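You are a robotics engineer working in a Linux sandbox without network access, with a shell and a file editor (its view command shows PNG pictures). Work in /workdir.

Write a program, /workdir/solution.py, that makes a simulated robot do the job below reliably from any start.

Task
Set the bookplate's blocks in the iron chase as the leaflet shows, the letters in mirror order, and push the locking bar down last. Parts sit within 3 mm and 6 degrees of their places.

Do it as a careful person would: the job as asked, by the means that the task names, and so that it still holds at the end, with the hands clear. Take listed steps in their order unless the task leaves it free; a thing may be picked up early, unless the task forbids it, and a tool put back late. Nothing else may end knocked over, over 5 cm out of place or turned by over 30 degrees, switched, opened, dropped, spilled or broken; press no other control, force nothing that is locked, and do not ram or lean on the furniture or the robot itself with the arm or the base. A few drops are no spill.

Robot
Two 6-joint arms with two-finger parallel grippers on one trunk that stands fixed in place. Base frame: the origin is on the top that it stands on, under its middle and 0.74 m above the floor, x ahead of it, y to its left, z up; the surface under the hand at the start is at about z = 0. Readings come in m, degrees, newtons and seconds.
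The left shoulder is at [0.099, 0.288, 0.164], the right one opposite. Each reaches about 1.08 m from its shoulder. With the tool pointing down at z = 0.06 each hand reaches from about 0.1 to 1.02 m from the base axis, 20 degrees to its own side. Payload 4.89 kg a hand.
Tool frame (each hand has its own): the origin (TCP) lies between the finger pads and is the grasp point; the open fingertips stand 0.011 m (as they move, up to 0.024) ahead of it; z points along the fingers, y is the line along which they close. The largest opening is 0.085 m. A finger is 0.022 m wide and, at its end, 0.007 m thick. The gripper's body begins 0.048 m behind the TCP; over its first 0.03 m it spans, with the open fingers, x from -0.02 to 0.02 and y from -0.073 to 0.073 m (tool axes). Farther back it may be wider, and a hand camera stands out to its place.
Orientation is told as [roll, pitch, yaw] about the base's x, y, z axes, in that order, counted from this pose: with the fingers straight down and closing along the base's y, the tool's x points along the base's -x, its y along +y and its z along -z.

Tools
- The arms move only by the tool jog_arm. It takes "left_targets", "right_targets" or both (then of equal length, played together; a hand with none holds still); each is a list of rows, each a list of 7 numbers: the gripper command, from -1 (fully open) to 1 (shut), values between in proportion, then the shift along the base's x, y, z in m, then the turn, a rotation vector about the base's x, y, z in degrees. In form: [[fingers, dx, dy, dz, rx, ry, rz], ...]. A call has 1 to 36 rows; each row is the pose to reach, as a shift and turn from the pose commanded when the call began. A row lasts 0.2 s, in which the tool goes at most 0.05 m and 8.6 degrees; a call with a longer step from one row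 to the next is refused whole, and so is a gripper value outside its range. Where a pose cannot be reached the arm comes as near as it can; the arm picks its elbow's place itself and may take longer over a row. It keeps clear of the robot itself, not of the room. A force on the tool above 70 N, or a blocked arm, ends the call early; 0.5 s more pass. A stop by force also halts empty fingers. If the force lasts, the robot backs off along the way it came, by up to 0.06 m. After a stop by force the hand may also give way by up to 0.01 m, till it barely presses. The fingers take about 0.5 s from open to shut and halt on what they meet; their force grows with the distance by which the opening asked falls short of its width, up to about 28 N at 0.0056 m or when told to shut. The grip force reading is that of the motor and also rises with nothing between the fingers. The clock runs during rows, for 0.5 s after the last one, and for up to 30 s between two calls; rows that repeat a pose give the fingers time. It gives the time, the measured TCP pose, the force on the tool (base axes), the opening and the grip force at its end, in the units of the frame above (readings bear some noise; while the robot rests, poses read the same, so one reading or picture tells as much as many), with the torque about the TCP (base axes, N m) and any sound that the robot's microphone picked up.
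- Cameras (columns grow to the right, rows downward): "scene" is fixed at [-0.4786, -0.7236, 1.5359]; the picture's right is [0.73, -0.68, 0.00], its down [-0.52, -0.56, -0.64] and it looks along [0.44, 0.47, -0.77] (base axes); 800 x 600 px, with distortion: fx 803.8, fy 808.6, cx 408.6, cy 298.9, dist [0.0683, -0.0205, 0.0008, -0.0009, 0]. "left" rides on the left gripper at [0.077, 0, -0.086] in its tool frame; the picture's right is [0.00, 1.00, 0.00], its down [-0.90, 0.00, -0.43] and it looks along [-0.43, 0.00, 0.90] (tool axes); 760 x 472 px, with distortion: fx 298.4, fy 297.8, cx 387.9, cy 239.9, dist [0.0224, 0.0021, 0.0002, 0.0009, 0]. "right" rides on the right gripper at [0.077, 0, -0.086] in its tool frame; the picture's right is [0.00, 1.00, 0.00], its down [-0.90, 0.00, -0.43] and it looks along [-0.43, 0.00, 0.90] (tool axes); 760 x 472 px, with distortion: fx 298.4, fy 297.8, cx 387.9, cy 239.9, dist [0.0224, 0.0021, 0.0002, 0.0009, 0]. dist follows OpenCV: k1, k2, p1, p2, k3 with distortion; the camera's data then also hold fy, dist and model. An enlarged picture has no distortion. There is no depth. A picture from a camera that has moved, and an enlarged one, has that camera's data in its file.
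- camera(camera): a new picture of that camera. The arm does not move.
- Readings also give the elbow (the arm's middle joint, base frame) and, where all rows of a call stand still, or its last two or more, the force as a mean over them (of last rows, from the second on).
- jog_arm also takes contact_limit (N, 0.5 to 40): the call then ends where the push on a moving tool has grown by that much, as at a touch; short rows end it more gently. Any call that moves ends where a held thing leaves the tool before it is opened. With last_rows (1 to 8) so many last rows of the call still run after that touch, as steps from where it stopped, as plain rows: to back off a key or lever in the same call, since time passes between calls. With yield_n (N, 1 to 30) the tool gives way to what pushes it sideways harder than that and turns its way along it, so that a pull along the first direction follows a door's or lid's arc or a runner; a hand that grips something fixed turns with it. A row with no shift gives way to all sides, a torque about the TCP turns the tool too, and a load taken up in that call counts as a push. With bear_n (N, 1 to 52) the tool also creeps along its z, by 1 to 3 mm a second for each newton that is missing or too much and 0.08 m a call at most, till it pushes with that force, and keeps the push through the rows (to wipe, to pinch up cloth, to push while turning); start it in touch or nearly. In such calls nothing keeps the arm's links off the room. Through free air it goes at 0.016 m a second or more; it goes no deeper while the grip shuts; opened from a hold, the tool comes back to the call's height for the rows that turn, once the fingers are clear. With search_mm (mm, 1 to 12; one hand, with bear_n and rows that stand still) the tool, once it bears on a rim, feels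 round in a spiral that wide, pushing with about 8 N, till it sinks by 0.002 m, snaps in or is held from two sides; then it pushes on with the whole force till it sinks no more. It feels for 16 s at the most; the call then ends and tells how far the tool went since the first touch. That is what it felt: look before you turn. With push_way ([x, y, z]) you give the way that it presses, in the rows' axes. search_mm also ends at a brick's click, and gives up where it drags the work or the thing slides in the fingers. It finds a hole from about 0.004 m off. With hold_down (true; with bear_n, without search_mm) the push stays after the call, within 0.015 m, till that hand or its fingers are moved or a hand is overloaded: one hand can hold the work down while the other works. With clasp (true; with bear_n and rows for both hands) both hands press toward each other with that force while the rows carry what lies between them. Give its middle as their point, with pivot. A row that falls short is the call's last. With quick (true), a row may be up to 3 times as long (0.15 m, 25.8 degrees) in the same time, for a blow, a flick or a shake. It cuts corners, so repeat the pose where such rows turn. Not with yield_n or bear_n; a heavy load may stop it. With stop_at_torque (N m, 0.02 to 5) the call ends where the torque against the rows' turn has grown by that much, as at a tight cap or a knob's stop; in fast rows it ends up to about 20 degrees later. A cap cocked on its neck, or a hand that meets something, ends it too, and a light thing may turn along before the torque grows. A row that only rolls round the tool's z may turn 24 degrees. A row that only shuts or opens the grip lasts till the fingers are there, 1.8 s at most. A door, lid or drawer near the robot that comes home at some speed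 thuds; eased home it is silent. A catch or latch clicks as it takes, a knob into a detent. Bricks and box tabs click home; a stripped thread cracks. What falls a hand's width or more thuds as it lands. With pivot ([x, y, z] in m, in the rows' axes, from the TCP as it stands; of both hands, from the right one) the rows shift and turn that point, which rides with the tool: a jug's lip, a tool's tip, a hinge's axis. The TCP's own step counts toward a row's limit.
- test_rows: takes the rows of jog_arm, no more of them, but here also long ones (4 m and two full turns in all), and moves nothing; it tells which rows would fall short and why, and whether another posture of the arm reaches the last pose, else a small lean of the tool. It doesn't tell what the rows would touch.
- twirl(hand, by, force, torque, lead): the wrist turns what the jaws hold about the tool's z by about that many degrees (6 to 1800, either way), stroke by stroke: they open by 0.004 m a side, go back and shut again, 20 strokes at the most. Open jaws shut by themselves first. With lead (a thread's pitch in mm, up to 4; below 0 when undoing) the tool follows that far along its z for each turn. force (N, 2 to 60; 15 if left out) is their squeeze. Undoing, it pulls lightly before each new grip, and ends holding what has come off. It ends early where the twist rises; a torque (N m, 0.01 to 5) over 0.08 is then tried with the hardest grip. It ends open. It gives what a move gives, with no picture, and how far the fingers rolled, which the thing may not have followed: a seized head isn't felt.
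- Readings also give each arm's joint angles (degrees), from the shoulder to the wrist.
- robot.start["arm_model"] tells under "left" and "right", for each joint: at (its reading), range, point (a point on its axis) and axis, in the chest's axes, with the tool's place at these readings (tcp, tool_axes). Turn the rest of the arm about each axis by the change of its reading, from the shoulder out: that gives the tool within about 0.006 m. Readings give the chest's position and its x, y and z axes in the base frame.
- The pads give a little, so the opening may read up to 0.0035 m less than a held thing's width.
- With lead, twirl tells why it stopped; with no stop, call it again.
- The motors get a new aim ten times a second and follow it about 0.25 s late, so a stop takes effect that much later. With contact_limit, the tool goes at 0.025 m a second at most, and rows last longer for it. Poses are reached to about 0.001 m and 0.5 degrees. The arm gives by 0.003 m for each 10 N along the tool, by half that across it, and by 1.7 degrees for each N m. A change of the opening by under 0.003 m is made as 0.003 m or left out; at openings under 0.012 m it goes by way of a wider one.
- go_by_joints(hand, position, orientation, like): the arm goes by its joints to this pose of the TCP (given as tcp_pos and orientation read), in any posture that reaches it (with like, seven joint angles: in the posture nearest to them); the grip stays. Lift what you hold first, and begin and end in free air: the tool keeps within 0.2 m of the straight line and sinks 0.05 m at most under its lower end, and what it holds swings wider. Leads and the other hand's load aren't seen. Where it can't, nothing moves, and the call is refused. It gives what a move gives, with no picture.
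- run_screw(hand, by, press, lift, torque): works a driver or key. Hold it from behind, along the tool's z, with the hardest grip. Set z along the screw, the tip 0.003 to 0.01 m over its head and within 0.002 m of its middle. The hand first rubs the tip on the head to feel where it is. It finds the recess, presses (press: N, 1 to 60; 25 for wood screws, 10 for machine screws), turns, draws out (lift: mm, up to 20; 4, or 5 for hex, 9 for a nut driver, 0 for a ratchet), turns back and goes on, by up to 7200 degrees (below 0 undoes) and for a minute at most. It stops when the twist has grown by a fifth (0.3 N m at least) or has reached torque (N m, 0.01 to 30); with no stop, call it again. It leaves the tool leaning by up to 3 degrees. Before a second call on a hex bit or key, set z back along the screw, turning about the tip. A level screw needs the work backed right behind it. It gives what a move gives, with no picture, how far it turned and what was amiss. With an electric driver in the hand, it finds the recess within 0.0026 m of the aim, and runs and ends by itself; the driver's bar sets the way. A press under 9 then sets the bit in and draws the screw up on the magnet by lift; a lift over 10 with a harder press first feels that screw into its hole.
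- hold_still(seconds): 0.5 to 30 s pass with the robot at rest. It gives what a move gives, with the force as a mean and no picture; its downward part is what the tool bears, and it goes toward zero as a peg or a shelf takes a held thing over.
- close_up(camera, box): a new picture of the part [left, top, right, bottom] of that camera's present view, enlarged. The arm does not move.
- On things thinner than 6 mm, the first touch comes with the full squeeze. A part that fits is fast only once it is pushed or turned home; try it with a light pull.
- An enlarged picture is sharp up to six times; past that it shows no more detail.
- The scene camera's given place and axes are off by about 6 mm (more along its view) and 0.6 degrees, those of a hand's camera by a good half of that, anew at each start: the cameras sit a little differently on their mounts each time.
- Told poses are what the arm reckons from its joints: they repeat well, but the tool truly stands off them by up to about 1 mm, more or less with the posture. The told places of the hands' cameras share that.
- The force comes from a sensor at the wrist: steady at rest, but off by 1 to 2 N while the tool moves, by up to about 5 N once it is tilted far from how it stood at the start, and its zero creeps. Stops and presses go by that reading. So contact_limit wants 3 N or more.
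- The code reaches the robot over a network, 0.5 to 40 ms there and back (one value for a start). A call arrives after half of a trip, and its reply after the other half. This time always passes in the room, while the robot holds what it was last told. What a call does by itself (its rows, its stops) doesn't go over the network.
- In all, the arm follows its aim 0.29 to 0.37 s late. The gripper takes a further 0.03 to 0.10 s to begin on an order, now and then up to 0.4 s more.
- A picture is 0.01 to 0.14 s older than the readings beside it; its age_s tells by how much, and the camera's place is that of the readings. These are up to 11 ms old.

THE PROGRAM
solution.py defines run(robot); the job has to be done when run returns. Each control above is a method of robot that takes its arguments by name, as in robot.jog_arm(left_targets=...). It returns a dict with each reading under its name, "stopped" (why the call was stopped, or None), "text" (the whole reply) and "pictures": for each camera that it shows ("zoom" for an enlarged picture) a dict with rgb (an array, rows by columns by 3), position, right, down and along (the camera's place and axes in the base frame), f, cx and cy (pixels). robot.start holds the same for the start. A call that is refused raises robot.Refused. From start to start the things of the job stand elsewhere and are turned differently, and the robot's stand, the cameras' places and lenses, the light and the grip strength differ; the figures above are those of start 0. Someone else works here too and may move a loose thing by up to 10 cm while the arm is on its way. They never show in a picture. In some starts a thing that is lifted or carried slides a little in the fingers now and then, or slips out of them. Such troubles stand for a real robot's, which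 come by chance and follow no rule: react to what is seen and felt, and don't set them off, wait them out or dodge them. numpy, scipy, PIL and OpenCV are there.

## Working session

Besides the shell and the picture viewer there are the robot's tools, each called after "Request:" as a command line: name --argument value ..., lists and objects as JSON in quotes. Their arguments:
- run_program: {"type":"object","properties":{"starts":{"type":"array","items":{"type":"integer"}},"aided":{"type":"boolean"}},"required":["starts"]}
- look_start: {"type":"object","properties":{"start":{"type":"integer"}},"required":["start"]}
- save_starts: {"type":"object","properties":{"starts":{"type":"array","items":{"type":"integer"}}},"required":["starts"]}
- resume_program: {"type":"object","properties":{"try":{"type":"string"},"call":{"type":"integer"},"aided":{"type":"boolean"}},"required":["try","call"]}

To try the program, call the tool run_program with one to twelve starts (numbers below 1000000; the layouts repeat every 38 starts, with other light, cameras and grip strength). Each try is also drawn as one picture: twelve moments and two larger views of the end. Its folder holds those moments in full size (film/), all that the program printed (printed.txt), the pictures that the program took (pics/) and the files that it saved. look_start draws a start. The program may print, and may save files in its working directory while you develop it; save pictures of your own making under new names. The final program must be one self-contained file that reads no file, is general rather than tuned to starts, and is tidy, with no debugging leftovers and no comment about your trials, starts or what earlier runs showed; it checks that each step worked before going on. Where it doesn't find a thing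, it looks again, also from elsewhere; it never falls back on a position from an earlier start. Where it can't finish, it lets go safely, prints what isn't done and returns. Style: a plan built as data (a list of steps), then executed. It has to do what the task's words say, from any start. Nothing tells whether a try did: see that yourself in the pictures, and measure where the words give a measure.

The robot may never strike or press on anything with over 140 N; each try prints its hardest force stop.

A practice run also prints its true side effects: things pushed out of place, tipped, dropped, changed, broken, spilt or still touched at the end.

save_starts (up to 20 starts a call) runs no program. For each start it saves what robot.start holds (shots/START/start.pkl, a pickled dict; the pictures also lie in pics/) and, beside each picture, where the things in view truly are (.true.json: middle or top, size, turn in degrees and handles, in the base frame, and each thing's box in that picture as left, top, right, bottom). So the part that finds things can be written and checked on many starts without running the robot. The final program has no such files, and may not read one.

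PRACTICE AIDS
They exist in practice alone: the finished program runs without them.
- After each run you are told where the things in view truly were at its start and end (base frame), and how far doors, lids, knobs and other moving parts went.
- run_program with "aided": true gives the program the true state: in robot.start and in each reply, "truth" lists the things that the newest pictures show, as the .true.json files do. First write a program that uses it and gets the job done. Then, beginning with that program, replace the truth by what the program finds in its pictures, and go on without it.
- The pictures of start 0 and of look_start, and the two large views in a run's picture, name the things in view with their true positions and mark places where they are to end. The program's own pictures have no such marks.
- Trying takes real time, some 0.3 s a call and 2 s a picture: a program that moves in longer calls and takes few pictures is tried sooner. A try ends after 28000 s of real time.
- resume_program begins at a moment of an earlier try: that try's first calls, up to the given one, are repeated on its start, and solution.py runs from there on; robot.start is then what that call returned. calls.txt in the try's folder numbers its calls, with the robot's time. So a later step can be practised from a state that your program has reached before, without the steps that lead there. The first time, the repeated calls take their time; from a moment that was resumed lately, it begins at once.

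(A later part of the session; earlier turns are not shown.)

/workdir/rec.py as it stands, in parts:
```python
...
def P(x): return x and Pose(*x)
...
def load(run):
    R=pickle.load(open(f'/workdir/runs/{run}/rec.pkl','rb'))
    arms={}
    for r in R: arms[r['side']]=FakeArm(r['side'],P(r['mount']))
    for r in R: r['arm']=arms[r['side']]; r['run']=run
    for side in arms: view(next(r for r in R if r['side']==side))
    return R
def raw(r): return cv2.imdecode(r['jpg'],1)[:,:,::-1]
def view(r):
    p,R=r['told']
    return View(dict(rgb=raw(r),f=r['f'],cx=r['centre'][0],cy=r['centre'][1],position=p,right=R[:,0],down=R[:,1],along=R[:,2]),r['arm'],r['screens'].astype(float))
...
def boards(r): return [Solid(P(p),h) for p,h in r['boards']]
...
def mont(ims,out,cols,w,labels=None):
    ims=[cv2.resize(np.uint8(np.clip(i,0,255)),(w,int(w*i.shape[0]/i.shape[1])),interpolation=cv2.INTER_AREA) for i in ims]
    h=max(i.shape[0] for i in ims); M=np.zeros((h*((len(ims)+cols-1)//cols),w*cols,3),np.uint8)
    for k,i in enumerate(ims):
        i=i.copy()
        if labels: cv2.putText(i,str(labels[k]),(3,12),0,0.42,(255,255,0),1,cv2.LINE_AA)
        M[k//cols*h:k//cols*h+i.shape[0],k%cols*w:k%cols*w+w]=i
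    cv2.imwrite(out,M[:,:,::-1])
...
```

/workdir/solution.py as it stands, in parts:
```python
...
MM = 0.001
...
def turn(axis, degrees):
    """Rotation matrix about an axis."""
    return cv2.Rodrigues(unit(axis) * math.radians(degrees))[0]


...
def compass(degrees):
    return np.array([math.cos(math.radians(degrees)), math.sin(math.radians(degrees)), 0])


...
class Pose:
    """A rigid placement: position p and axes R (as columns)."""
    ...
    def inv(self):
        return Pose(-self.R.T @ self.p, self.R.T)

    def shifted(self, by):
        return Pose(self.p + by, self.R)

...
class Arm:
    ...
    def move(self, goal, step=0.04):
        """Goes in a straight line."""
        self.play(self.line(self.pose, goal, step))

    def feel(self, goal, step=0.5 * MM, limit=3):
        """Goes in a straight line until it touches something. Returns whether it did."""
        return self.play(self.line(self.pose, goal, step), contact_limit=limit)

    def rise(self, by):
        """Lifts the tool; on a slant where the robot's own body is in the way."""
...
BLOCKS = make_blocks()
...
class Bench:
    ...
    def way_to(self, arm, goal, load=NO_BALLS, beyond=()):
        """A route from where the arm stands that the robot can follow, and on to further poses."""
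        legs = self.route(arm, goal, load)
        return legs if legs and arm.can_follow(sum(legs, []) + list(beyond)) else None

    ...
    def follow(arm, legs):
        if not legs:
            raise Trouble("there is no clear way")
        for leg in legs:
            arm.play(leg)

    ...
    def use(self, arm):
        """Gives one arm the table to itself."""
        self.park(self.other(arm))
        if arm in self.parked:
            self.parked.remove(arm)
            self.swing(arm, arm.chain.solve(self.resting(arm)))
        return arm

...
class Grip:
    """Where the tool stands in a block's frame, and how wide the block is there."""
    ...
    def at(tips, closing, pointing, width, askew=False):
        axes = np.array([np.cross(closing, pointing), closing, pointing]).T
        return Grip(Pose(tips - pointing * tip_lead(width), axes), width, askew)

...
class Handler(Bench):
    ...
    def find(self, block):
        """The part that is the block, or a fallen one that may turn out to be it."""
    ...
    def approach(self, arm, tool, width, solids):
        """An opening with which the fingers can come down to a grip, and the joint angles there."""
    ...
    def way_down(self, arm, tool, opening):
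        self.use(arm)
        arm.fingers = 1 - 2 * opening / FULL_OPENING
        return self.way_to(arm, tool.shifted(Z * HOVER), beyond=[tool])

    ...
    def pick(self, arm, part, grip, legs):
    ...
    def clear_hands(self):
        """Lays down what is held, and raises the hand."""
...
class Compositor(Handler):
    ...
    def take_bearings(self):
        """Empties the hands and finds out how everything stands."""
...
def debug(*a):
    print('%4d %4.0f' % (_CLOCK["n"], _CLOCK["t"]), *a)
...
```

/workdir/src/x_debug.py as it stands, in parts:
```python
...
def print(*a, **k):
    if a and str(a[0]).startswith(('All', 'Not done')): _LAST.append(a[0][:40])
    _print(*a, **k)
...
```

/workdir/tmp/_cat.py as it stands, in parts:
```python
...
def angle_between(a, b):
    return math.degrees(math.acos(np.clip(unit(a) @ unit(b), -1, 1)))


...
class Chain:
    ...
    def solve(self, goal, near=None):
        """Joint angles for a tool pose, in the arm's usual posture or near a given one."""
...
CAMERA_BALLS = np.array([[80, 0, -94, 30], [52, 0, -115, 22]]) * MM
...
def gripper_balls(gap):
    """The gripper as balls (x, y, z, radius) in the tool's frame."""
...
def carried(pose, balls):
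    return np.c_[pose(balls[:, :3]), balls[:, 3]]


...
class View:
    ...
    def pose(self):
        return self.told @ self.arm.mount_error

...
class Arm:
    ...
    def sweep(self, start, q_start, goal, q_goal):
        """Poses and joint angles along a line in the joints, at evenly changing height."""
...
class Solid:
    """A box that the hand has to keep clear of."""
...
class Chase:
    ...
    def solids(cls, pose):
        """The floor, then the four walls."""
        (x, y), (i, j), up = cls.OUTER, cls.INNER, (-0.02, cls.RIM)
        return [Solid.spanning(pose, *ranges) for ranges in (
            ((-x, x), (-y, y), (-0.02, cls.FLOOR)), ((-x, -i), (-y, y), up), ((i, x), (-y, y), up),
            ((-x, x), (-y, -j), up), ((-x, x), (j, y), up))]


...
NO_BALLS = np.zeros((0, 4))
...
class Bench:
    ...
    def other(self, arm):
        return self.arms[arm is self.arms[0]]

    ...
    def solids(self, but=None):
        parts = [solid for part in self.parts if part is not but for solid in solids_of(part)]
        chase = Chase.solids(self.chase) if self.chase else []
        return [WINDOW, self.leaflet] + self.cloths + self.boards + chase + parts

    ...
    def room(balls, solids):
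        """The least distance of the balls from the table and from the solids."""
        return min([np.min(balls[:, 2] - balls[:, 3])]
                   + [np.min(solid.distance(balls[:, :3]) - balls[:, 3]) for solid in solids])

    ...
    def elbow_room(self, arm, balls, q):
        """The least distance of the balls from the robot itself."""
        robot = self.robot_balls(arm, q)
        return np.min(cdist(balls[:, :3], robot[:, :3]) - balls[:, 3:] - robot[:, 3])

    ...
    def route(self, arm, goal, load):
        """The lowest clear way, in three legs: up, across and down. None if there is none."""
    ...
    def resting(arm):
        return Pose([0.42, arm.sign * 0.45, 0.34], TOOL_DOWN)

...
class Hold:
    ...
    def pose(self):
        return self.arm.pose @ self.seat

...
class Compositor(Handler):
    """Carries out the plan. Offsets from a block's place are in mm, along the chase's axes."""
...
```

View /workdir/tmp/m.png

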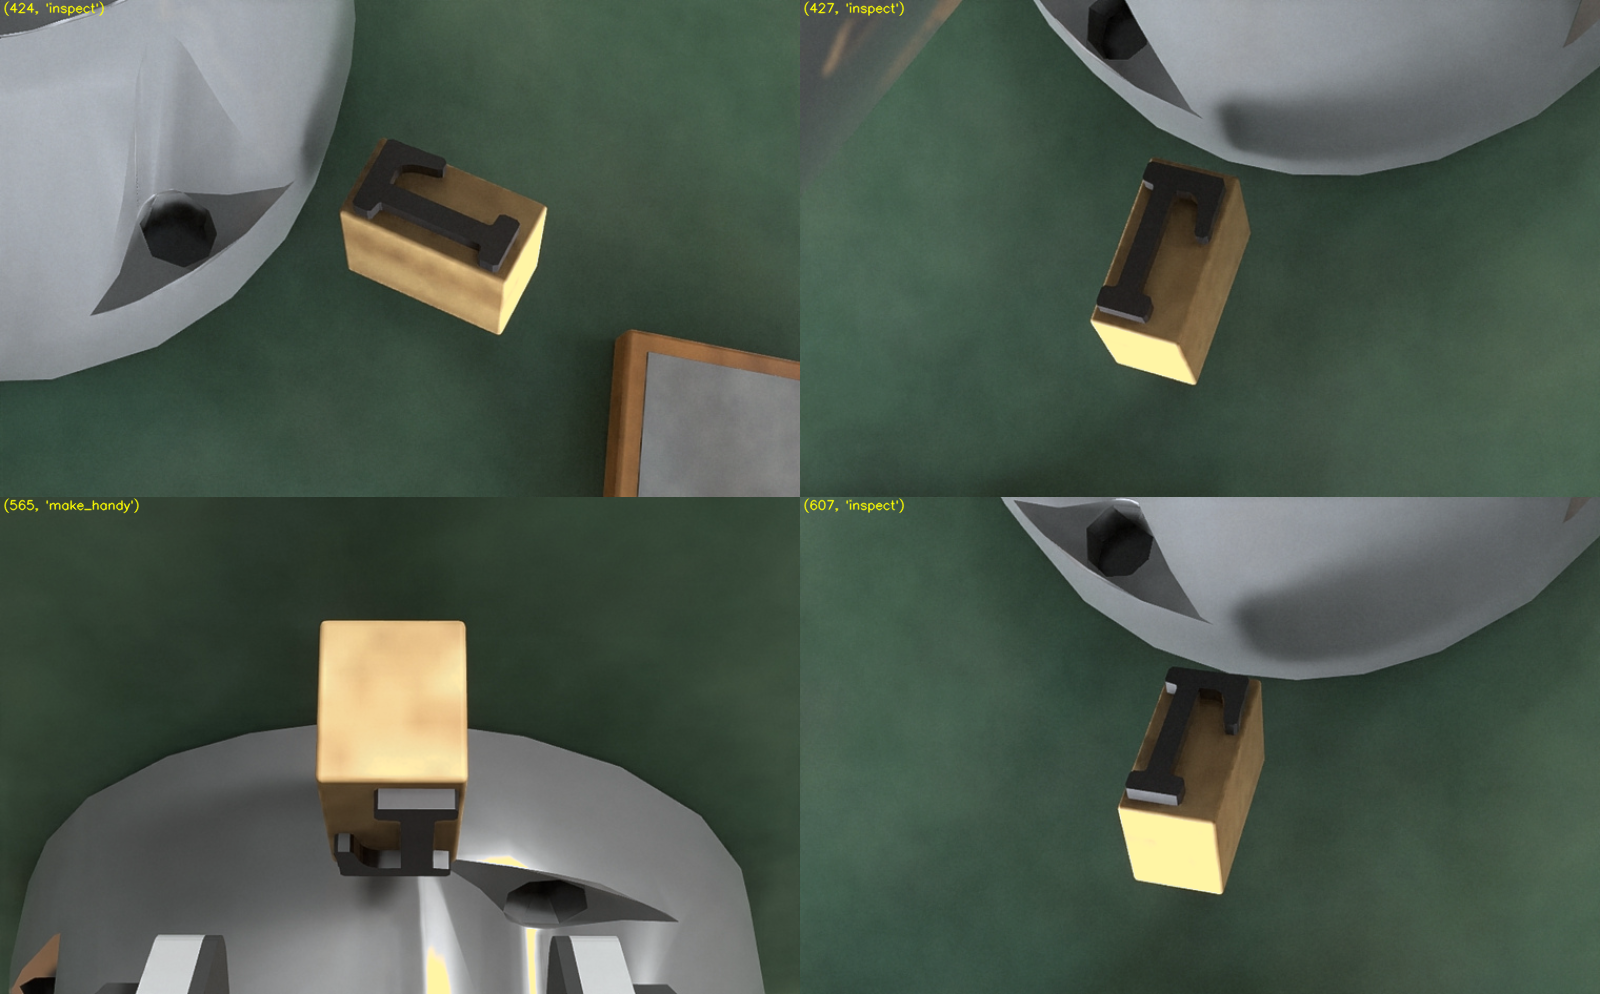

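```bash
cd /workdir; cat > t_raw.py <<'EOF'
import sys
from rec import *
run=sys.argv[1]; R=load(run); ns=sys.argv[3:]
sel=[]
for a in ns:
    lo,hi=(a.split('-')*2)[:2]
    sel+=[r for r in R if int(lo)<=r['n']<=int(hi)]
cols=int(sys.argv[2])
mont([raw(r) for r in sel],'tmp/m.png',cols,1500//cols,[(r['n'],r['stack'][1:4][-1]) for r in sel])
EOF
python3 t_raw.py 019_start47 3 22 25 174 177 128-146 | head; python3 - <<'EOF'
from rec import *
import glob
for d in sorted(glob.glob('runs/01[89]_*')):
    run=d[5:]; R=load(run)
    sv=[r for r in R if 'survey' in r['stack']][:4]
    print(run,[ '%.1f'%(100*view(r).burnt.mean()) for r in sv], 'max close %.1f'%max(100*view(r).burnt.mean() for r in R if 'inspect' in r['stack']))
EOF
```

```text
018_start0 ['0.0', '0.0', '0.0', '0.0'] max close 0.2
018_start1 ['0.0', '0.0', '0.1', '0.1'] max close 1.3
018_start10 ['0.0', '0.0', '0.4', '0.0'] max close 1.7
018_start20 ['0.1', '0.0', '1.0', '0.0'] max close 12.4
018_start25 ['0.0', '0.0', '0.0', '0.1'] max close 1.7
018_start3 ['0.0', '0.0', '0.0', '0.0'] max close 0.1
018_start5 ['0.0', '0.0', '0.3', '0.1'] max close 0.2
019_start40 ['0.0', '0.0', '0.0', '0.0'] max close 0.0
019_start42 ['0.0', '0.0', '0.0', '0.0'] max close 0.0
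019_start44 ['0.0', '0.0', '0.1', '0.2'] max close 0.1
019_start45 ['0.0', '0.0', '0.0', '0.4'] max close 8.7
019_start46 ['0.0', '0.0', '0.3', '0.8'] max close 5.8
019_start47 ['0.0', '0.0', '10.5', '2.6'] max close 25.9
019_start49 ['0.0', '0.0', '0.2', '0.1'] max close 1.7
019_start50 ['0.0', '0.0', '0.1', '0.1'] max close 4.5
019_start51 ['0.0', '0.0', '0.1', '0.1'] max close 0.1
019_start52 ['0.0', '0.0', '0.7', '1.4'] max close 1.8
019_start53 ['0.0', '0.0', '0.7', '0.0'] max close 0.3
019_start54 ['0.0', '0.0', '1.2', '0.5'] max close 5.9
```

View /workdir/tmp/m.png

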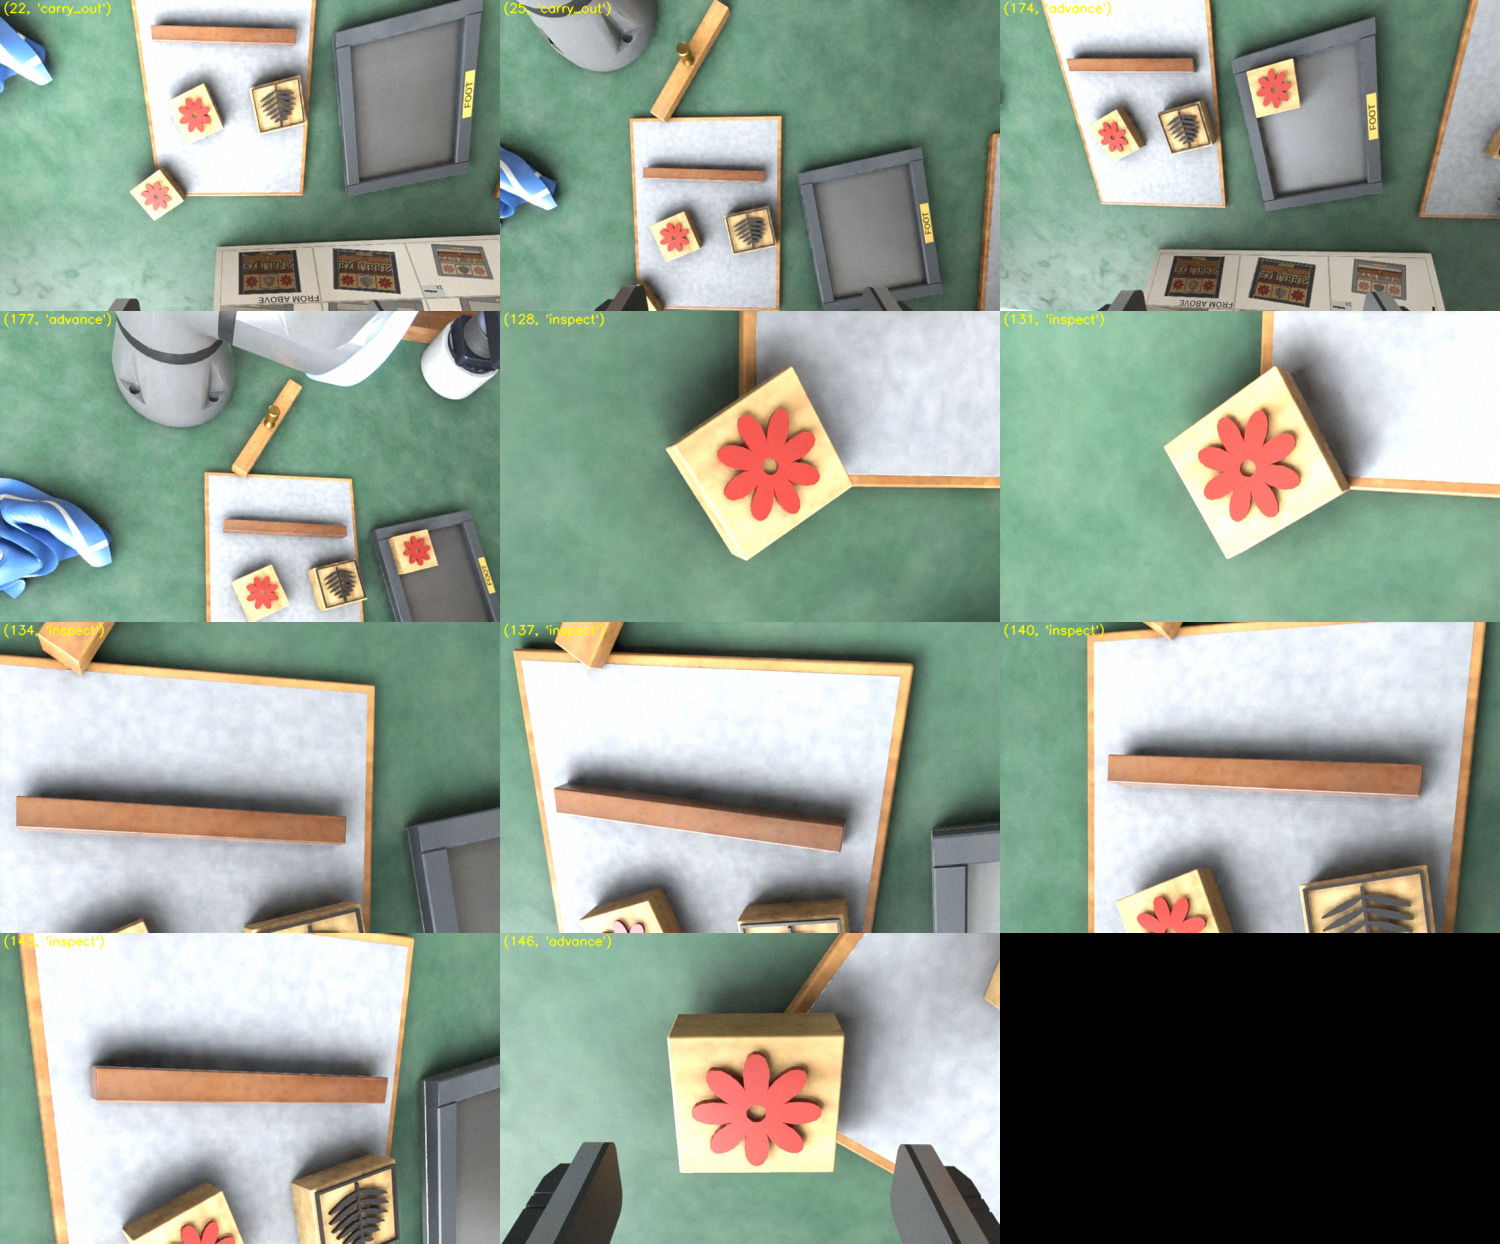

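```bash
cd /workdir; python3 - <<'EOF'
from rec import *
import glob
ims=[];labs=[]
for run in ['018_start20','019_start45','019_start46','019_start50','019_start54','019_start52','019_start47','018_start10']:
    R=load(run)
    b=[(view(r).burnt.mean(),k) for k,r in enumerate(R) if k<260]
    b.sort(reverse=True)
    for _,k in (b[0],b[2],b[5]):
        r=R[k]; im=raw(r); m=view(r).burnt[...,0]>0.5
        px=im[m]
        ims.append(im); labs.append((run[4:],r['n'],np.percentile(px[:,2],[5,50,95]).astype(int).tolist() if len(px) else ''))
mont(ims,'tmp/m.png',4,380,labs)
EOF
```

```text
(no output)
```

View /workdir/tmp/m.png

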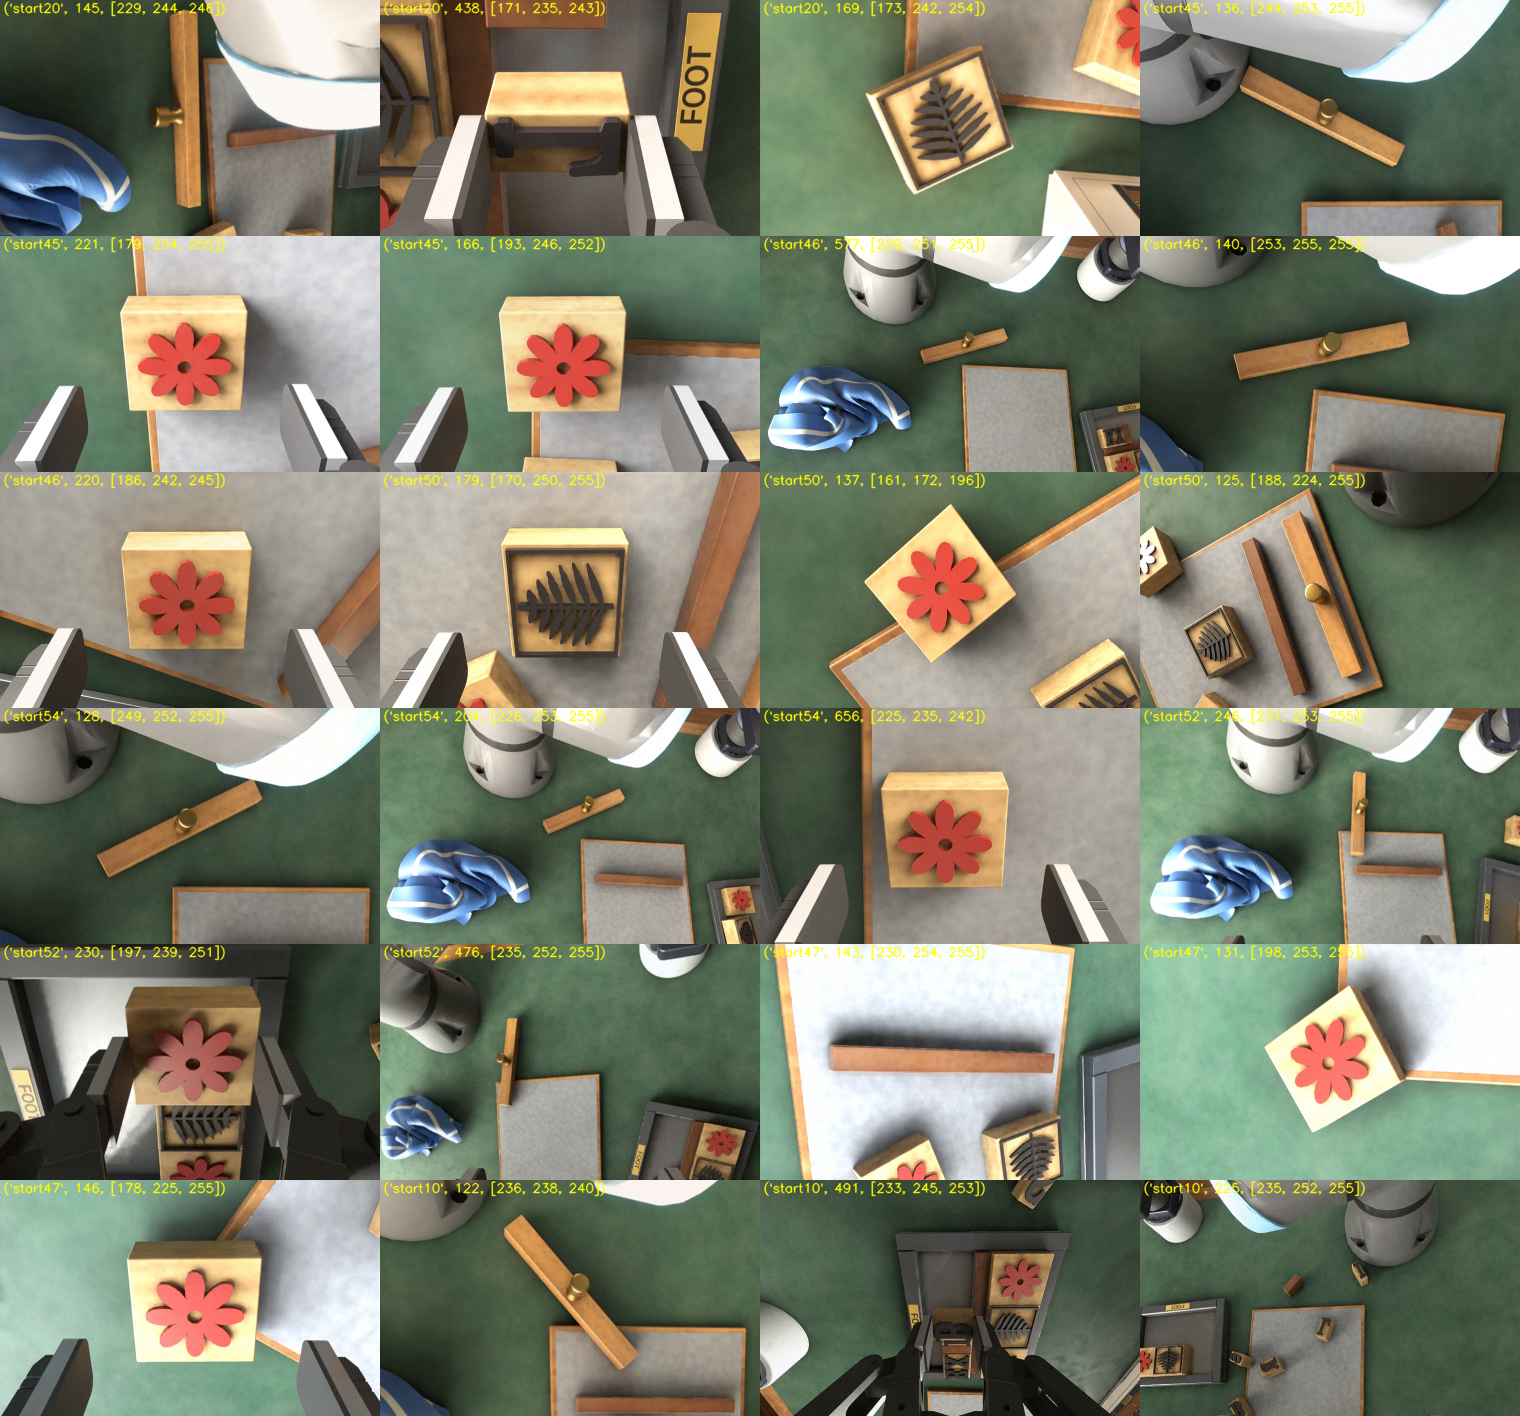

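```bash
cd /workdir; cat t_ins.py | head -50; python3 - <<'EOF'
from rec import *
import pickle
class Rb: pass
for run,s in (('019_start45',45),('019_start47',47),('019_start51',51)):
    R=load(run); r=R[-1]
    rb=Rb(); rb.start=pickle.load(open(f'shots/{s}/start.pkl','rb'))
    c=Compositor(rb); arm=c.arms[r['side']=='right']; c.parked={c.other(arm)}
    c.chase=P(r['chase']); c.boards=boards(r); c.leaflet=Solid(P(r['leaflet'][0]),r['leaflet'][1])
    arm.pose=P(r['tool']); arm.q=arm.chain.solve(arm.pose)
    print(run,r['n'],arm.side,arm.pose.p*1000,angle_between(arm.pose.R[:,2],-Z),None if arm.q is None else np.degrees(arm.q))
    if arm.q is None: continue
    for goal in (c.resting(arm),):
        qg=arm.chain.solve(goal)
        poses,angles=arm.sweep(arm.pose,arm.q,goal,qg)
        hand=np.r_[gripper_balls(0.085),CAMERA_BALLS]
        print(np.array([c.elbow_room(arm,carried(p,hand),q)*1000 for p,q in zip([arm.pose]+poses,[arm.q]+angles)]))
        print(np.array([c.room(carried(p,hand),c.solids())*1000 for p,q in zip([arm.pose]+poses,[arm.q]+angles)]))
        print(c.route(arm,goal,NO_BALLS) is not None)
EOF
```

```text
import sys,re,glob,numpy as np
np.set_printoptions(precision=1,suppress=True,linewidth=170)
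num=lambda l:[float(x) for x in re.findall(r'-?\d+\.\d*',l)]
R=[]
for f in sorted(glob.glob(sys.argv[1]+'/printed.txt')):
    cur=None
    for l in open(f):
        if 'in hand' in l: cur=dict(f=f,name=l.split()[4],h=num(l),b={})
        elif cur and 'bump' in l: n=num(l); k=int(np.argmax(np.abs(n[:3]))); cur['b'][k]=n[3+k]
        elif cur and 'proof True' in l and l.split()[4]==cur['name']: cur['p']=num(l); R.append(cur); cur=None
for fam in (['flower','fern'],list('EXLIBRS'),['space'],['strip'],['bar']):
    A=[]
    for r in R:
        if r['name'] not in fam: continue
        h=r['h']; ap=h[6]>0.3; e=r['b'][0]-r['p'][0]; ey=r['b'].get(1,np.nan)-r['p'][1]
        A.append([e-ap*h[0],e-ap*h[0]+h[0],e-ap*h[0]+h[8],ey-ap*h[1],ey,r['b'].get(2,np.nan),h[10]])
    A=np.array(A); print(fam[0],len(A),'x none/firm/slid, y none/firm, z touch, z slid\n  mean',A.mean(0),'\n  sd  ',A.std(0),'\n  min ',A.min(0),'\n  max ',A.max(0))
019_start45 448 right [ -24.8 -112.7  232.9] 15.411401257756875 [ 91.9 -20.3 123.   96.7 104.2  20.9]
[ 24.7   1.7  -9.2  -3.2  16.3  48.9  84.2 121.4 159.7 198.4 232.5 236.2 240.  243.8 247.1 250.4 253.9 257.5 261.1]
[208.8 215.4 221.9 228.6 235.2 241.9 248.6 249.2 254.3 258.9 265.9 274.2 279.7 259.  242.2 229.5 221.2 217.4 218. ]
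False
019_start47 197 right [ -25.  -113.4  249.4] 14.222054783786058 [ 91.2 -21.6 121.3  94.5 103.3  24.9]
[ 25.3   0.5  -8.5  -2.1  18.1  48.1  83.8 121.6 160.3 199.  233.5 237.  240.6 243.7 247.  250.4 253.9 257.5 261.2]
[226.2 232.  237.6 243.2 248.8 254.5 259.2 255.4 256.  260.4 266.2 272.  273.3 260.4 243.5 230.6 222.  217.7 218. ]
False
019_start51 267 left [-84.8 171.9 128.5] 24.283390142720048 [ 113.4  -19.4  142.6  122.8  114.3 -112.1]
[ 71.8  51.5  36.3  28.6  13.4  -8.7 -12.8   3.3  10.9  22.2  40.7  63.8  89.8 117.4 146.  174.  199.9 221.8 234.2 239.5 243.1 246.9 251.  255.2 259.7 264.3 264.6 263.3
 262.2 261.3]
[106.1 114.6 123.  131.4 139.8 148.2 156.5 164.7 172.7 178.9 177.3 180.6 187.7 195.  198.8 205.1 213.3 222.4 232.5 242.7 242.2 242.7 236.2 229.2 225.  223.7 220.9 217.5
 216.5 218. ]
False
```

```bash
cd /workdir; for s in 40 42 44 49 50 52 53 54; do echo == $s; W=200 ./lg 019_start$s | grep "Trying\|not in its\|rival\|blocked\|nothing at\|Stopped\|Traceback\|reply: [^N]\|proof False\|END cpu\|survey\|proud" | sed 's/the commanded pose is now the measured one//' | cut -c1-150; done
```

```text
== 40
  25   38 survey chase 0.62 [330.  -52.5   0. ] -175 2 boards 1 cloths
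 238  337   blocked [-5.1 -4.2 15.6] [-0.4  0.   0.3]
Trying again: something is in the way of the flower block
 263  378 survey chase 0.77 [332.5 -45.    0. ] -173 2 boards 1 cloths
 497  760   blocked [-6.  -3.8  3.1] [ 0.3 -0.4  0.8]
 695 1061   proud 1.3877787807814457e-14
 705 1079 END cpu 89 wall 1243
== 42
  25   40 survey chase 0.72 [272.5  45.    0. ] 19 2 boards 1 cloths
 600  957   proud 0.20000000000000573
 610  974 END cpu 74 wall 1165
== 44
  25   41 survey chase 0.68 [290.   27.5   0. ] -99 2 boards 1 cloths
 615  960   proud -0.2999999999999947
 625  976 END cpu 79 wall 1150
== 49
  25   41 survey chase 0.84 [370.  45.   0.] 100 2 boards 1 cloths
Trying again: the fern block no longer lies where it did
 206  300 survey chase 0.78 [370.   47.5   0. ] 100 2 boards 1 cloths
 218  312 nothing at [ 10.  131.2  16. ]
 218  312 nothing at [52.5 15.  16. ]
 228  336 nothing at [ 370.  -128.7   16. ]
 679 1054   proud -0.19999999999999185
 690 1073 END cpu 89 wall 1244
== 50
  25   40 survey chase 0.79 [327.5 -70.    0. ] -172 2 boards 0 cloths
 575  954   proof False S [3. 1. 5. 0.] like 0.70
 587  976   proud -0.19999999999999185
 597  993 END cpu 70 wall 1160
== 52
  25   40 survey chase 0.65 [345.   27.5   0. ] -13 2 boards 1 cloths
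 203  283   blocked [-6.3 -3.7  5.4] [0.3 0.2 0.3]
 232  319   blocked [-4.9 -4.5 16. ] [ 0.6 -0.5  0.1]
Trying again: something is in the way of the flower block
 256  356 survey chase 0.73 [345.   22.5   0. ] -11 2 boards 1 cloths
 459  705    reply: stopped in row 10 (left hand): the held thing left the tool;  |  | {'left_tcp_pos': [0.4177, 0.1869, 0.09], 'left_finger_gap': 0.0
Trying again: stopped in row 10 (left hand): the held thing left the tool; 
 476  733 survey chase 0.68 [345.  25.   0.] -11 2 boards 1 cloths
 722 1120   proud -0.2999999999999947
 732 1136 END cpu 91 wall 1289
== 53
  25   41 survey chase 0.85 [212.5   2.5   0. ] 173 2 boards 1 cloths
 210  297   blocked [-6.2 -4.1  6.3] [0.7 0.6 0.8]
 695 1134    reply: stopped in row 2 (right hand): the held thing left the tool;  |  | {'left_tcp_pos': [-0.2816, 0.7269, 0.4996], 'left_finger_gap': 
Trying again: stopped in row 2 (right hand): the held thing left the tool; 
 712 1162 survey chase 0.68 [210.    2.5   0. ] 175 2 boards 1 cloths
 788 1290   proud -0.19999999999999185
 798 1306 END cpu 116 wall 1449
== 54
  25   40 survey chase 0.81 [365.  30.   0.] -175 2 boards 1 cloths
 197  275    reply: stopped in row 13 (right hand): the held thing left the tool;  |  | {'left_tcp_pos': [-0.2814, 0.7273, 0.4995], 'left_finger_gap':
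Trying again: stopped in row 13 (right hand): the held thing left the tool; 
 214  302 survey chase 0.73 [362.5  27.5   0. ] 5 2 boards 1 cloths
 220  309   proof False flower [0. 0. 0. 0.] like -1.00
 226  313   proof False flower [0. 0. 0. 0.] like -1.00
The flower block is not in its place.
 232  319 nothing at [  2.5 127.5  16. ]
 240  327 nothing at [357.5  97.5  16. ]
 395  558    reply: stopped in row 3 (right hand): the held thing left the tool;  |  | {'left_tcp_pos': [-0.2814, 0.7278, 0.5002], 'left_finger_gap': 
Trying again: stopped in row 3 (right hand): the held thing left the tool; 
 412  586 survey chase 0.73 [362.5  27.5   0. ] -175 2 boards 1 cloths
 418  592   proof False flower [0. 0. 0. 0.] like -1.00
 418  592   proof False fern [0. 0. 0. 0.] like -0.53
 418  592   proof False flower [0. 0. 0. 0.] like -1.00
 424  596   proof False flower [0. 0. 0. 0.] like -0.99
 424  596   proof False fern [0. 0. 0. 0.] like -0.47
 424  596   proof False flower [0. 0. 0. 0.] like -1.00
The flower block is not in its place.
 466  637 nothing at [343.8  13.8  16. ]
 482  666 nothing at [ 278.8 -193.7   16. ]
 534  767    reply: stopped in row 6 (left hand): the held thing left the tool;  |  | {'left_tcp_pos': [0.2022, 0.0195, 0.075], 'left_finger_gap': 0.0
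Trying again: stopped in row 6 (left hand): the held thing left the tool; 
 551  792 survey chase 0.71 [362.5  30.    0. ] -175 2 boards 1 cloths
 864 1288    reply: stopped in row 6 (right hand): the held thing left the tool;  |  | {'left_tcp_pos': [-0.2821, 0.727, 0.5002], 'left_finger_gap': 0
Trying again: stopped in row 6 (right hand): the held thing left the tool; 
 881 1315 survey chase 0.78 [362.5  27.5   0. ] -175 2 boards 1 cloths
 893 1328 nothing at [  5. 130.  16.]
1098 1641   proud -0.39999999999995595
1108 1658 END cpu 137 wall 1745
```

```bash
cd /workdir; python3 t_v.py 019_start54 4 198-226 399-418; W=200 ./lg 019_start54 160 260 | grep -v "bump\|hover\|in hand" | cut -c1-150
```

```text
 161  226 seen strip [ 279.1 -199.9   15. ] yaw 88.1 tilt 0.0 flat 1 like 0.76 fit 0.83 score 2675 [('bar', 86, -1448)] 2
 166  233 gripped flower gap 52.1 of 52.0 [-0.4 -0.5 -0.1]
 172  239 chase [ 3.   1.2 -0.2] 0.49 fit 0.86
 188  261 chase [1.  0.5 0.3] -0.14 fit 0.85
 188  261   proof True flower [0. 0. 0. 0.] like 0.88
 193  270 gripped fern gap 52.1 of 52.0 [-0.2 -0.1  0.1]
 197  275    reply: stopped in row 13 (right hand): the held thing left the tool; the commanded pose is now the measured one |  | {'left_tcp_pos': [-0
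Trying again: stopped in row 13 (right hand): the held thing left the tool; the commanded pose is now the measured one
 214  302 survey chase 0.73 [362.5  27.5   0. ] 5 2 boards 1 cloths
 220  309 chase [2.8 0.9 1.2] 0.21 fit 0.69
 220  309   proof False flower [0. 0. 0. 0.] like -1.00
 226  313 chase [0.  0.  1.2] 0.02 fit 0.67
 226  313   proof False flower [0. 0. 0. 0.] like -1.00
The flower block is not in its place.
 232  319 nothing at [  2.5 127.5  16. ]
 240  327 nothing at [357.5  97.5  16. ]
 256  355 seen flower [313.9 -11.2  16.9] yaw 5.6 tilt 0.0 flat 1 like 0.90 fit 0.65 score 3249 [('flower', 0, 2963)] 4
```

View /workdir/tmp/m.png

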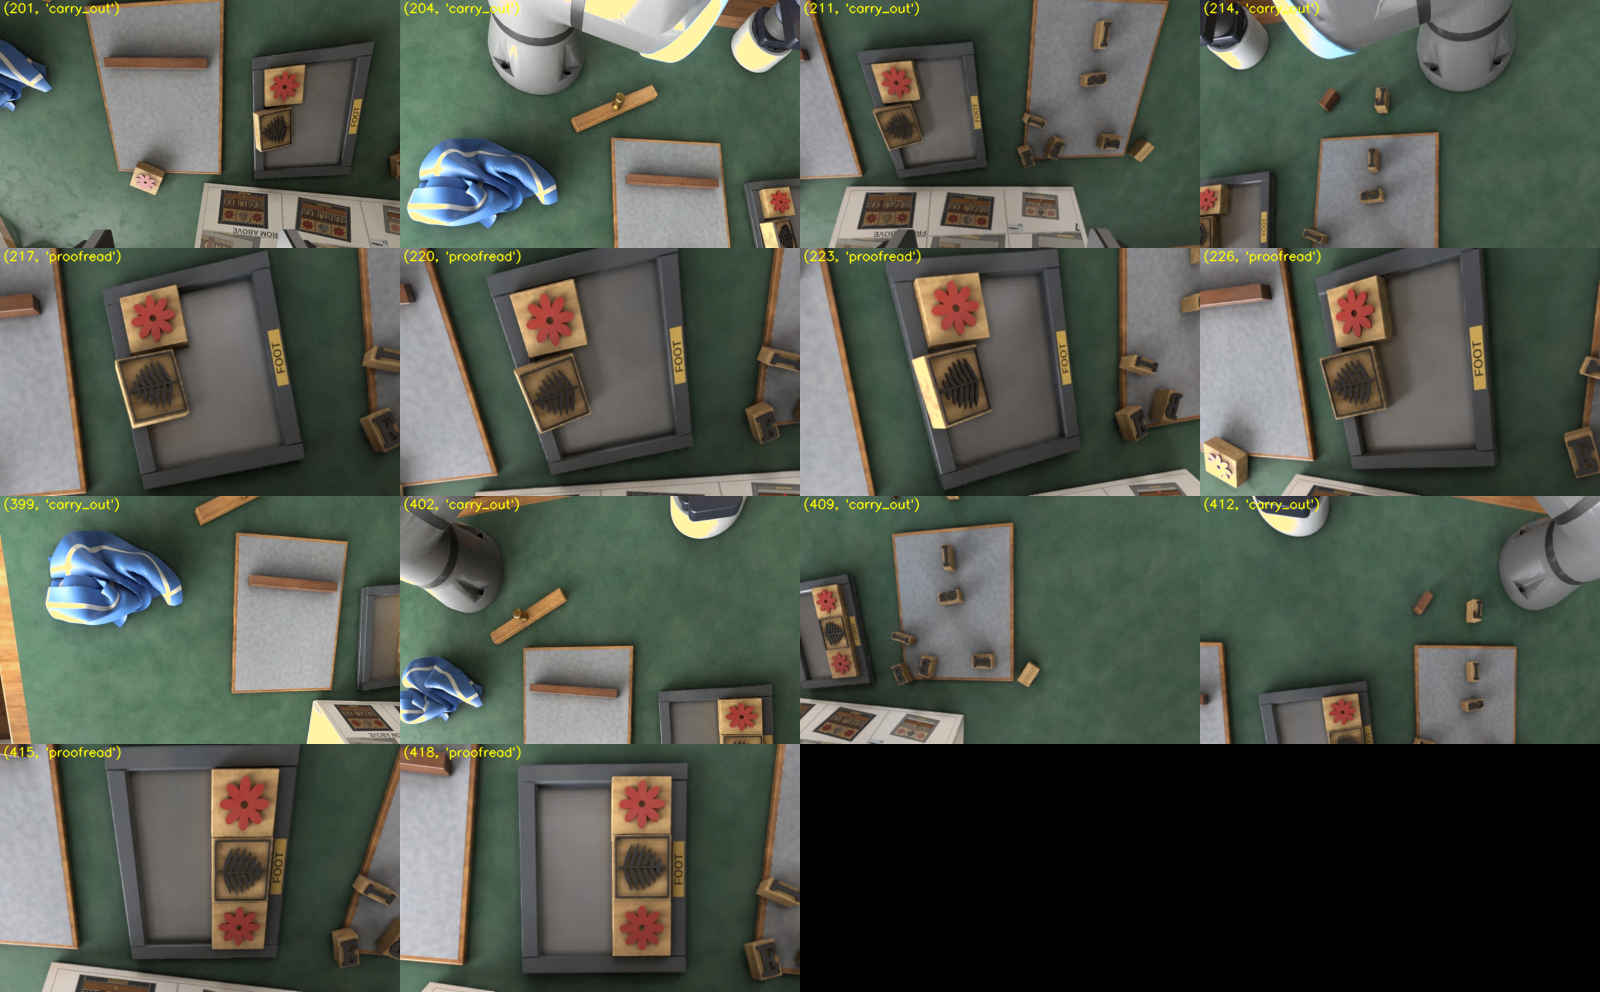

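```bash
cd /workdir; cat build.sh; cp -r src tmp/src_019; cat > src/x_probe.py <<'EOF'

def _run(robot):
    c = Compositor(robot)
    for arm in c.arms:
        arm.rise(max(0.01, 0.34 - arm.pose.p[2]))
        arm.move(arm.pose.shifted(X * min(0.0, 0.55 - arm.pose.p[0])))
    c.take_bearings()
    part = c.find(BLOCKS['strip'])
    arm = c.use(c.arms[1])
    for s in (1, -1):
        for k in (1, -1):
            grip = Grip.at(np.array([s * 55 * MM, 0, -1 * MM]), Y * k, -Z, 14 * MM)
            opening, q = c.approach(arm, part.pose @ grip.tool, grip.width, c.solids(but=part))
            legs = opening and c.way_down(arm, part.pose @ grip.tool, opening)
            if legs: break
        if legs: break
    c.pick(arm, part, grip, legs)
    base = c.arms[0].chain.base
    for az in (-23, -50, 5):
        out = compass(az)
        for z in (70, 55, 45, 37, 30, 24, 18, 12):
            def tool(r):
                block = Pose(base + out * (r + 0.079) + Z * (z + 7) * MM, turn(Z, az + (0 if s > 0 else 180)))
                return block @ c.hold.seat.inv()
            if z == 70:
                arm.rise(max(0.01, 0.15 - arm.pose.p[2]))
                legs = c.way_to(arm, tool(0.115), c.hold.load)
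                if not legs: debug('no way', az); break
                c.follow(arm, legs)
            elif c.room(carried(tool(0.11), c.hold.load), c.solids()) < 2 * MM:
                debug('skip', az, z); break
            arm.move(tool(0.105), 5 * MM)
            t = arm.feel(tool(0.06), 1 * MM)
            r = (arm.pose.p - tool(0).p) @ out
            debug('probe az', az, 'z %d..%d' % (z, z + 14), t, 'r %.1f' % (r / MM), arm.force)
            arm.move(tool(0.105), 5 * MM)
    c.clear_hands()
EOF
./build.sh src/x_probe.py; tail -3 solution.py
```

```text
#!/bin/bash
cd /workdir/src; cat a_base.py b_arm.py d_fit.py e_shapes.py f_find.py g_room.py h_bench.py i_plan.py j_grips.py k_handle.py l_job.py x_debug.py $@ > ../solution.py; cd ..; python3 -c "import solution"
    _pickle.dump(_REC, open('rec.pkl', 'wb'))
    debug('END cpu %.0f wall %.0f' % (_time.process_time(), _time.time() - t0))
    print('.' * 2400, 'END calls', _CLOCK['n'], _LAST[-1:])cat: src/x_probe.py: No such file or directory
```

Request:
run_program --starts '[0]'

```text
start 0: the program ran to its end; ended at 1508 s after 945 calls; force stops 1, the hardest at 70 N; side effects: none; picture: runs/020_start0/film.png
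truly, at the start (base frame, m): iron chase middle [0.266, 0.028, 0.009], turned -76.0 degrees; letter e block middle [0.47, 0.224, 0.01], turned -4.0 degrees; letter x block middle [0.4, 0.209, 0.02], turned 18.0 degrees; blank space block middle [0.154, 0.251, 0.01], turned -26.0 degrees; letter l block middle [0.206, 0.291, 0.02], turned 170.0 degrees; letter i block middle [0.409, 0.273, 0.02], turned -78.0 degrees; letter b block middle [0.27, 0.152, 0.01], turned -81.0 degrees; letter r block middle [0.432, 0.369, 0.02], turned -114.0 degrees; letter i block middle [0.243, 0.342, 0.02], turned 121.0 degrees; letter s block middle [0.326, 0.254, 0.02], turned 35.0 degrees; fern block middle [0.426, -0.202, 0.02], turned -84.0 degrees; flower block middle [0.417, -0.112, 0.02], turned 79.0 degrees; flower block middle [0.429, -0.313, 0.017], turned -67.0 degrees; spacing strip middle [0.273, -0.226, 0.015], turned 83.0 degrees; bookplate leaflet middle [0.598, 0.05, 0.133], turned -95.0 degrees; block board middle [0.335, -0.2, 0.004], turned -90.0 degrees
truly, at the end (base frame, m): iron chase middle [0.267, 0.028, 0.009], turned -76.0 degrees; letter e block middle [0.262, -0.045, 0.018], turned -76.0 degrees; letter x block middle [0.257, -0.024, 0.018], turned -76.0 degrees; blank space block middle [0.252, -0.006, 0.016], turned -76.0 degrees; letter l block middle [0.248, 0.009, 0.018], turned -76.0 degrees; letter i block middle [0.231, 0.076, 0.018], turned -76.0 degrees; letter b block middle [0.241, 0.039, 0.018], turned -76.0 degrees; letter r block middle [0.235, 0.059, 0.018], turned -76.0 degrees; letter i block middle [0.245, 0.023, 0.018], turned 104.0 degrees; letter s block middle [0.228, 0.089, 0.018], turned -76.0 degrees; fern block middle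 [0.3, 0.036, 0.018], turned -76.0 degrees; flower block middle [0.287, 0.089, 0.018], turned 104.0 degrees; flower block middle [0.314, -0.016, 0.018], turned -76.0 degrees; spacing strip middle [0.268, 0.029, 0.013], turned 104.0 degrees; locking bar middle [0.219, 0.016, 0.026], turned 104.0 degrees
locked.
 945 1508 END cpu 142 wall 1353
........................................................................................................................................................................................................................................................................................................................................................................................................................................................................................................................................................................................................................................................................................................................................................................................................................................................................................................................................................................................................................................................................................................................................................................................................................................................................................................................................................................................................................................................................................................................................................................................................................................................................................................................................................................................................................................................................................................................................................................................................................................................................................................................................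........................................................................................................................................................................................................................................................................................................................................................ END calls 945 ['All blocks are set and the bar is locked']
```

```bash
cd /workdir; ls src; W=220 ./lg 020_start0 | grep "Trying\|not in its\|rival\|blocked\|nothing at\|Stopped\|Traceback\|reply: [^N]\|proof False\|END cpu\|survey\|proud" | sed 's/the commanded pose is now the measured one//' | cut -c1-200; ./build.sh x_probe.py; tail -3 solution.py
```

```text
a_base.py
b_arm.py
d_fit.py
e_shapes.py
f_find.py
g_room.py
h_bench.py
i_plan.py
j_grips.py
k_handle.py
l_job.py
x_collect.py
x_debug.py
x_prep.py
x_probe.py
x_resume.py
x_util.py
  25   39 survey chase 0.72 [267.5  27.5   0. ] -78 2 boards 1 cloths
 171  240    reply: stopped in row 5 (right hand): the held thing left the tool;  |  | {'left_tcp_pos': [-0.2819, 0.7283, 0.5003], 'left_finger_gap': 0.0852, 'right_tcp_pos': [0.
Trying again: stopped in row 5 (right hand): the held thing left the tool; 
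 188  267 survey chase 0.69 [265.   27.5   0. ] -77 2 boards 1 cloths
 446  720    reply: stopped in row 5 (left hand): the held thing left the tool;  |  | {'left_tcp_pos': [0.3673, 0.1229, 0.0899], 'left_finger_gap': 0.0, 'right_tcp_pos': [-0.2817
Trying again: stopped in row 5 (left hand): the held thing left the tool; 
 463  748 survey chase 0.73 [265.   27.5   0. ] -75 2 boards 1 cloths
 602  973    reply: stopped in row 2 (right hand): the held thing left the tool;  |  | {'left_tcp_pos': [-0.2822, 0.7275, 0.5], 'left_finger_gap': 0.0848, 'right_tcp_pos': [0.209
Trying again: stopped in row 2 (right hand): the held thing left the tool; 
 619 1000 survey chase 0.78 [265.   27.5   0. ] -75 2 boards 1 cloths
 934 1489    reply: stopped in row 4 (left hand): the force on the tool passed its limit at 70 N (the readings are from after the stop);  | stops so far: 1, the hardest at 70 N |
 935 1491   proud 0.6000000000000033
 945 1508 END cpu 142 wall 1353
            debug('probe az', az, 'z %d..%d' % (z, z + 14), t, 'r %.1f' % (r / MM), arm.force)
            arm.move(tool(0.105), 5 * MM)
    c.clear_hands()
```

Request:
run_program --starts '[0]'

```text
start 0: the program ran to its end; ended at 397 s after 248 calls; force stops 0; side effects: none; picture: runs/021_start0/film.png
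truly, at the start (base frame, m): iron chase middle [0.266, 0.028, 0.009], turned -76.0 degrees; letter e block middle [0.47, 0.224, 0.01], turned -4.0 degrees; letter x block middle [0.4, 0.209, 0.02], turned 18.0 degrees; blank space block middle [0.154, 0.251, 0.01], turned -26.0 degrees; letter l block middle [0.206, 0.291, 0.02], turned 170.0 degrees; letter i block middle [0.409, 0.273, 0.02], turned -78.0 degrees; letter b block middle [0.27, 0.152, 0.01], turned -81.0 degrees; letter r block middle [0.432, 0.369, 0.02], turned -114.0 degrees; letter i block middle [0.243, 0.342, 0.02], turned 121.0 degrees; letter s block middle [0.326, 0.254, 0.02], turned 35.0 degrees; fern block middle [0.426, -0.202, 0.02], turned -84.0 degrees; flower block middle [0.417, -0.112, 0.02], turned 79.0 degrees; flower block middle [0.429, -0.313, 0.017], turned -67.0 degrees; spacing strip middle [0.273, -0.226, 0.015], turned 83.0 degrees; bookplate leaflet middle [0.598, 0.05, 0.133], turned -95.0 degrees; block board middle [0.335, -0.2, 0.004], turned -90.0 degrees
truly, at the end (base frame, m): iron chase middle [0.266, 0.028, 0.009], turned -76.0 degrees; letter e block middle [0.47, 0.224, 0.01], turned -4.0 degrees; letter x block middle [0.4, 0.209, 0.02], turned 18.0 degrees; blank space block middle [0.154, 0.251, 0.01], turned -26.0 degrees; letter l block middle [0.206, 0.296, 0.02], turned 167.0 degrees; letter i block middle [0.409, 0.273, 0.02], turned -78.0 degrees; letter r block middle [0.432, 0.369, 0.02], turned -114.0 degrees; letter i block middle [0.243, 0.342, 0.02], turned 121.0 degrees; letter s block middle [0.326, 0.254, 0.02], turned 35.0 degrees; fern block middle [0.426, -0.202, 0.02], turned -84.0 degrees; flower block middle [0.417, -0.112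, 0.02], turned 79.0 degrees; flower block middle [0.429, -0.313, 0.017], turned -67.0 degrees; spacing strip middle [0.361, 0.442, 0.007], turned -176.0 degrees; locking bar middle [0.145, -0.205, 0.025], turned 17.0 degrees; type board middle [0.325, 0.28, 0.004], turned -90.0 degrees
he tool; the commanded pose is now the measured one
 248  396 END cpu 40 wall 399
..............................................................................................................................................................................................................................................................................................................................................................................................................................................................................................................................................................................................................................................................................................................................................................................................................................................................................................................................................................................................................................................................................................................................................................................................................................................................................................................................................................................................................................................................................................................................................................................................................................................................................................................................................................................................................................................................................................................................................................................................................................................................................................................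.................................................................................................................................................................................................................................................................................................................................................................................. END calls 248 []
```

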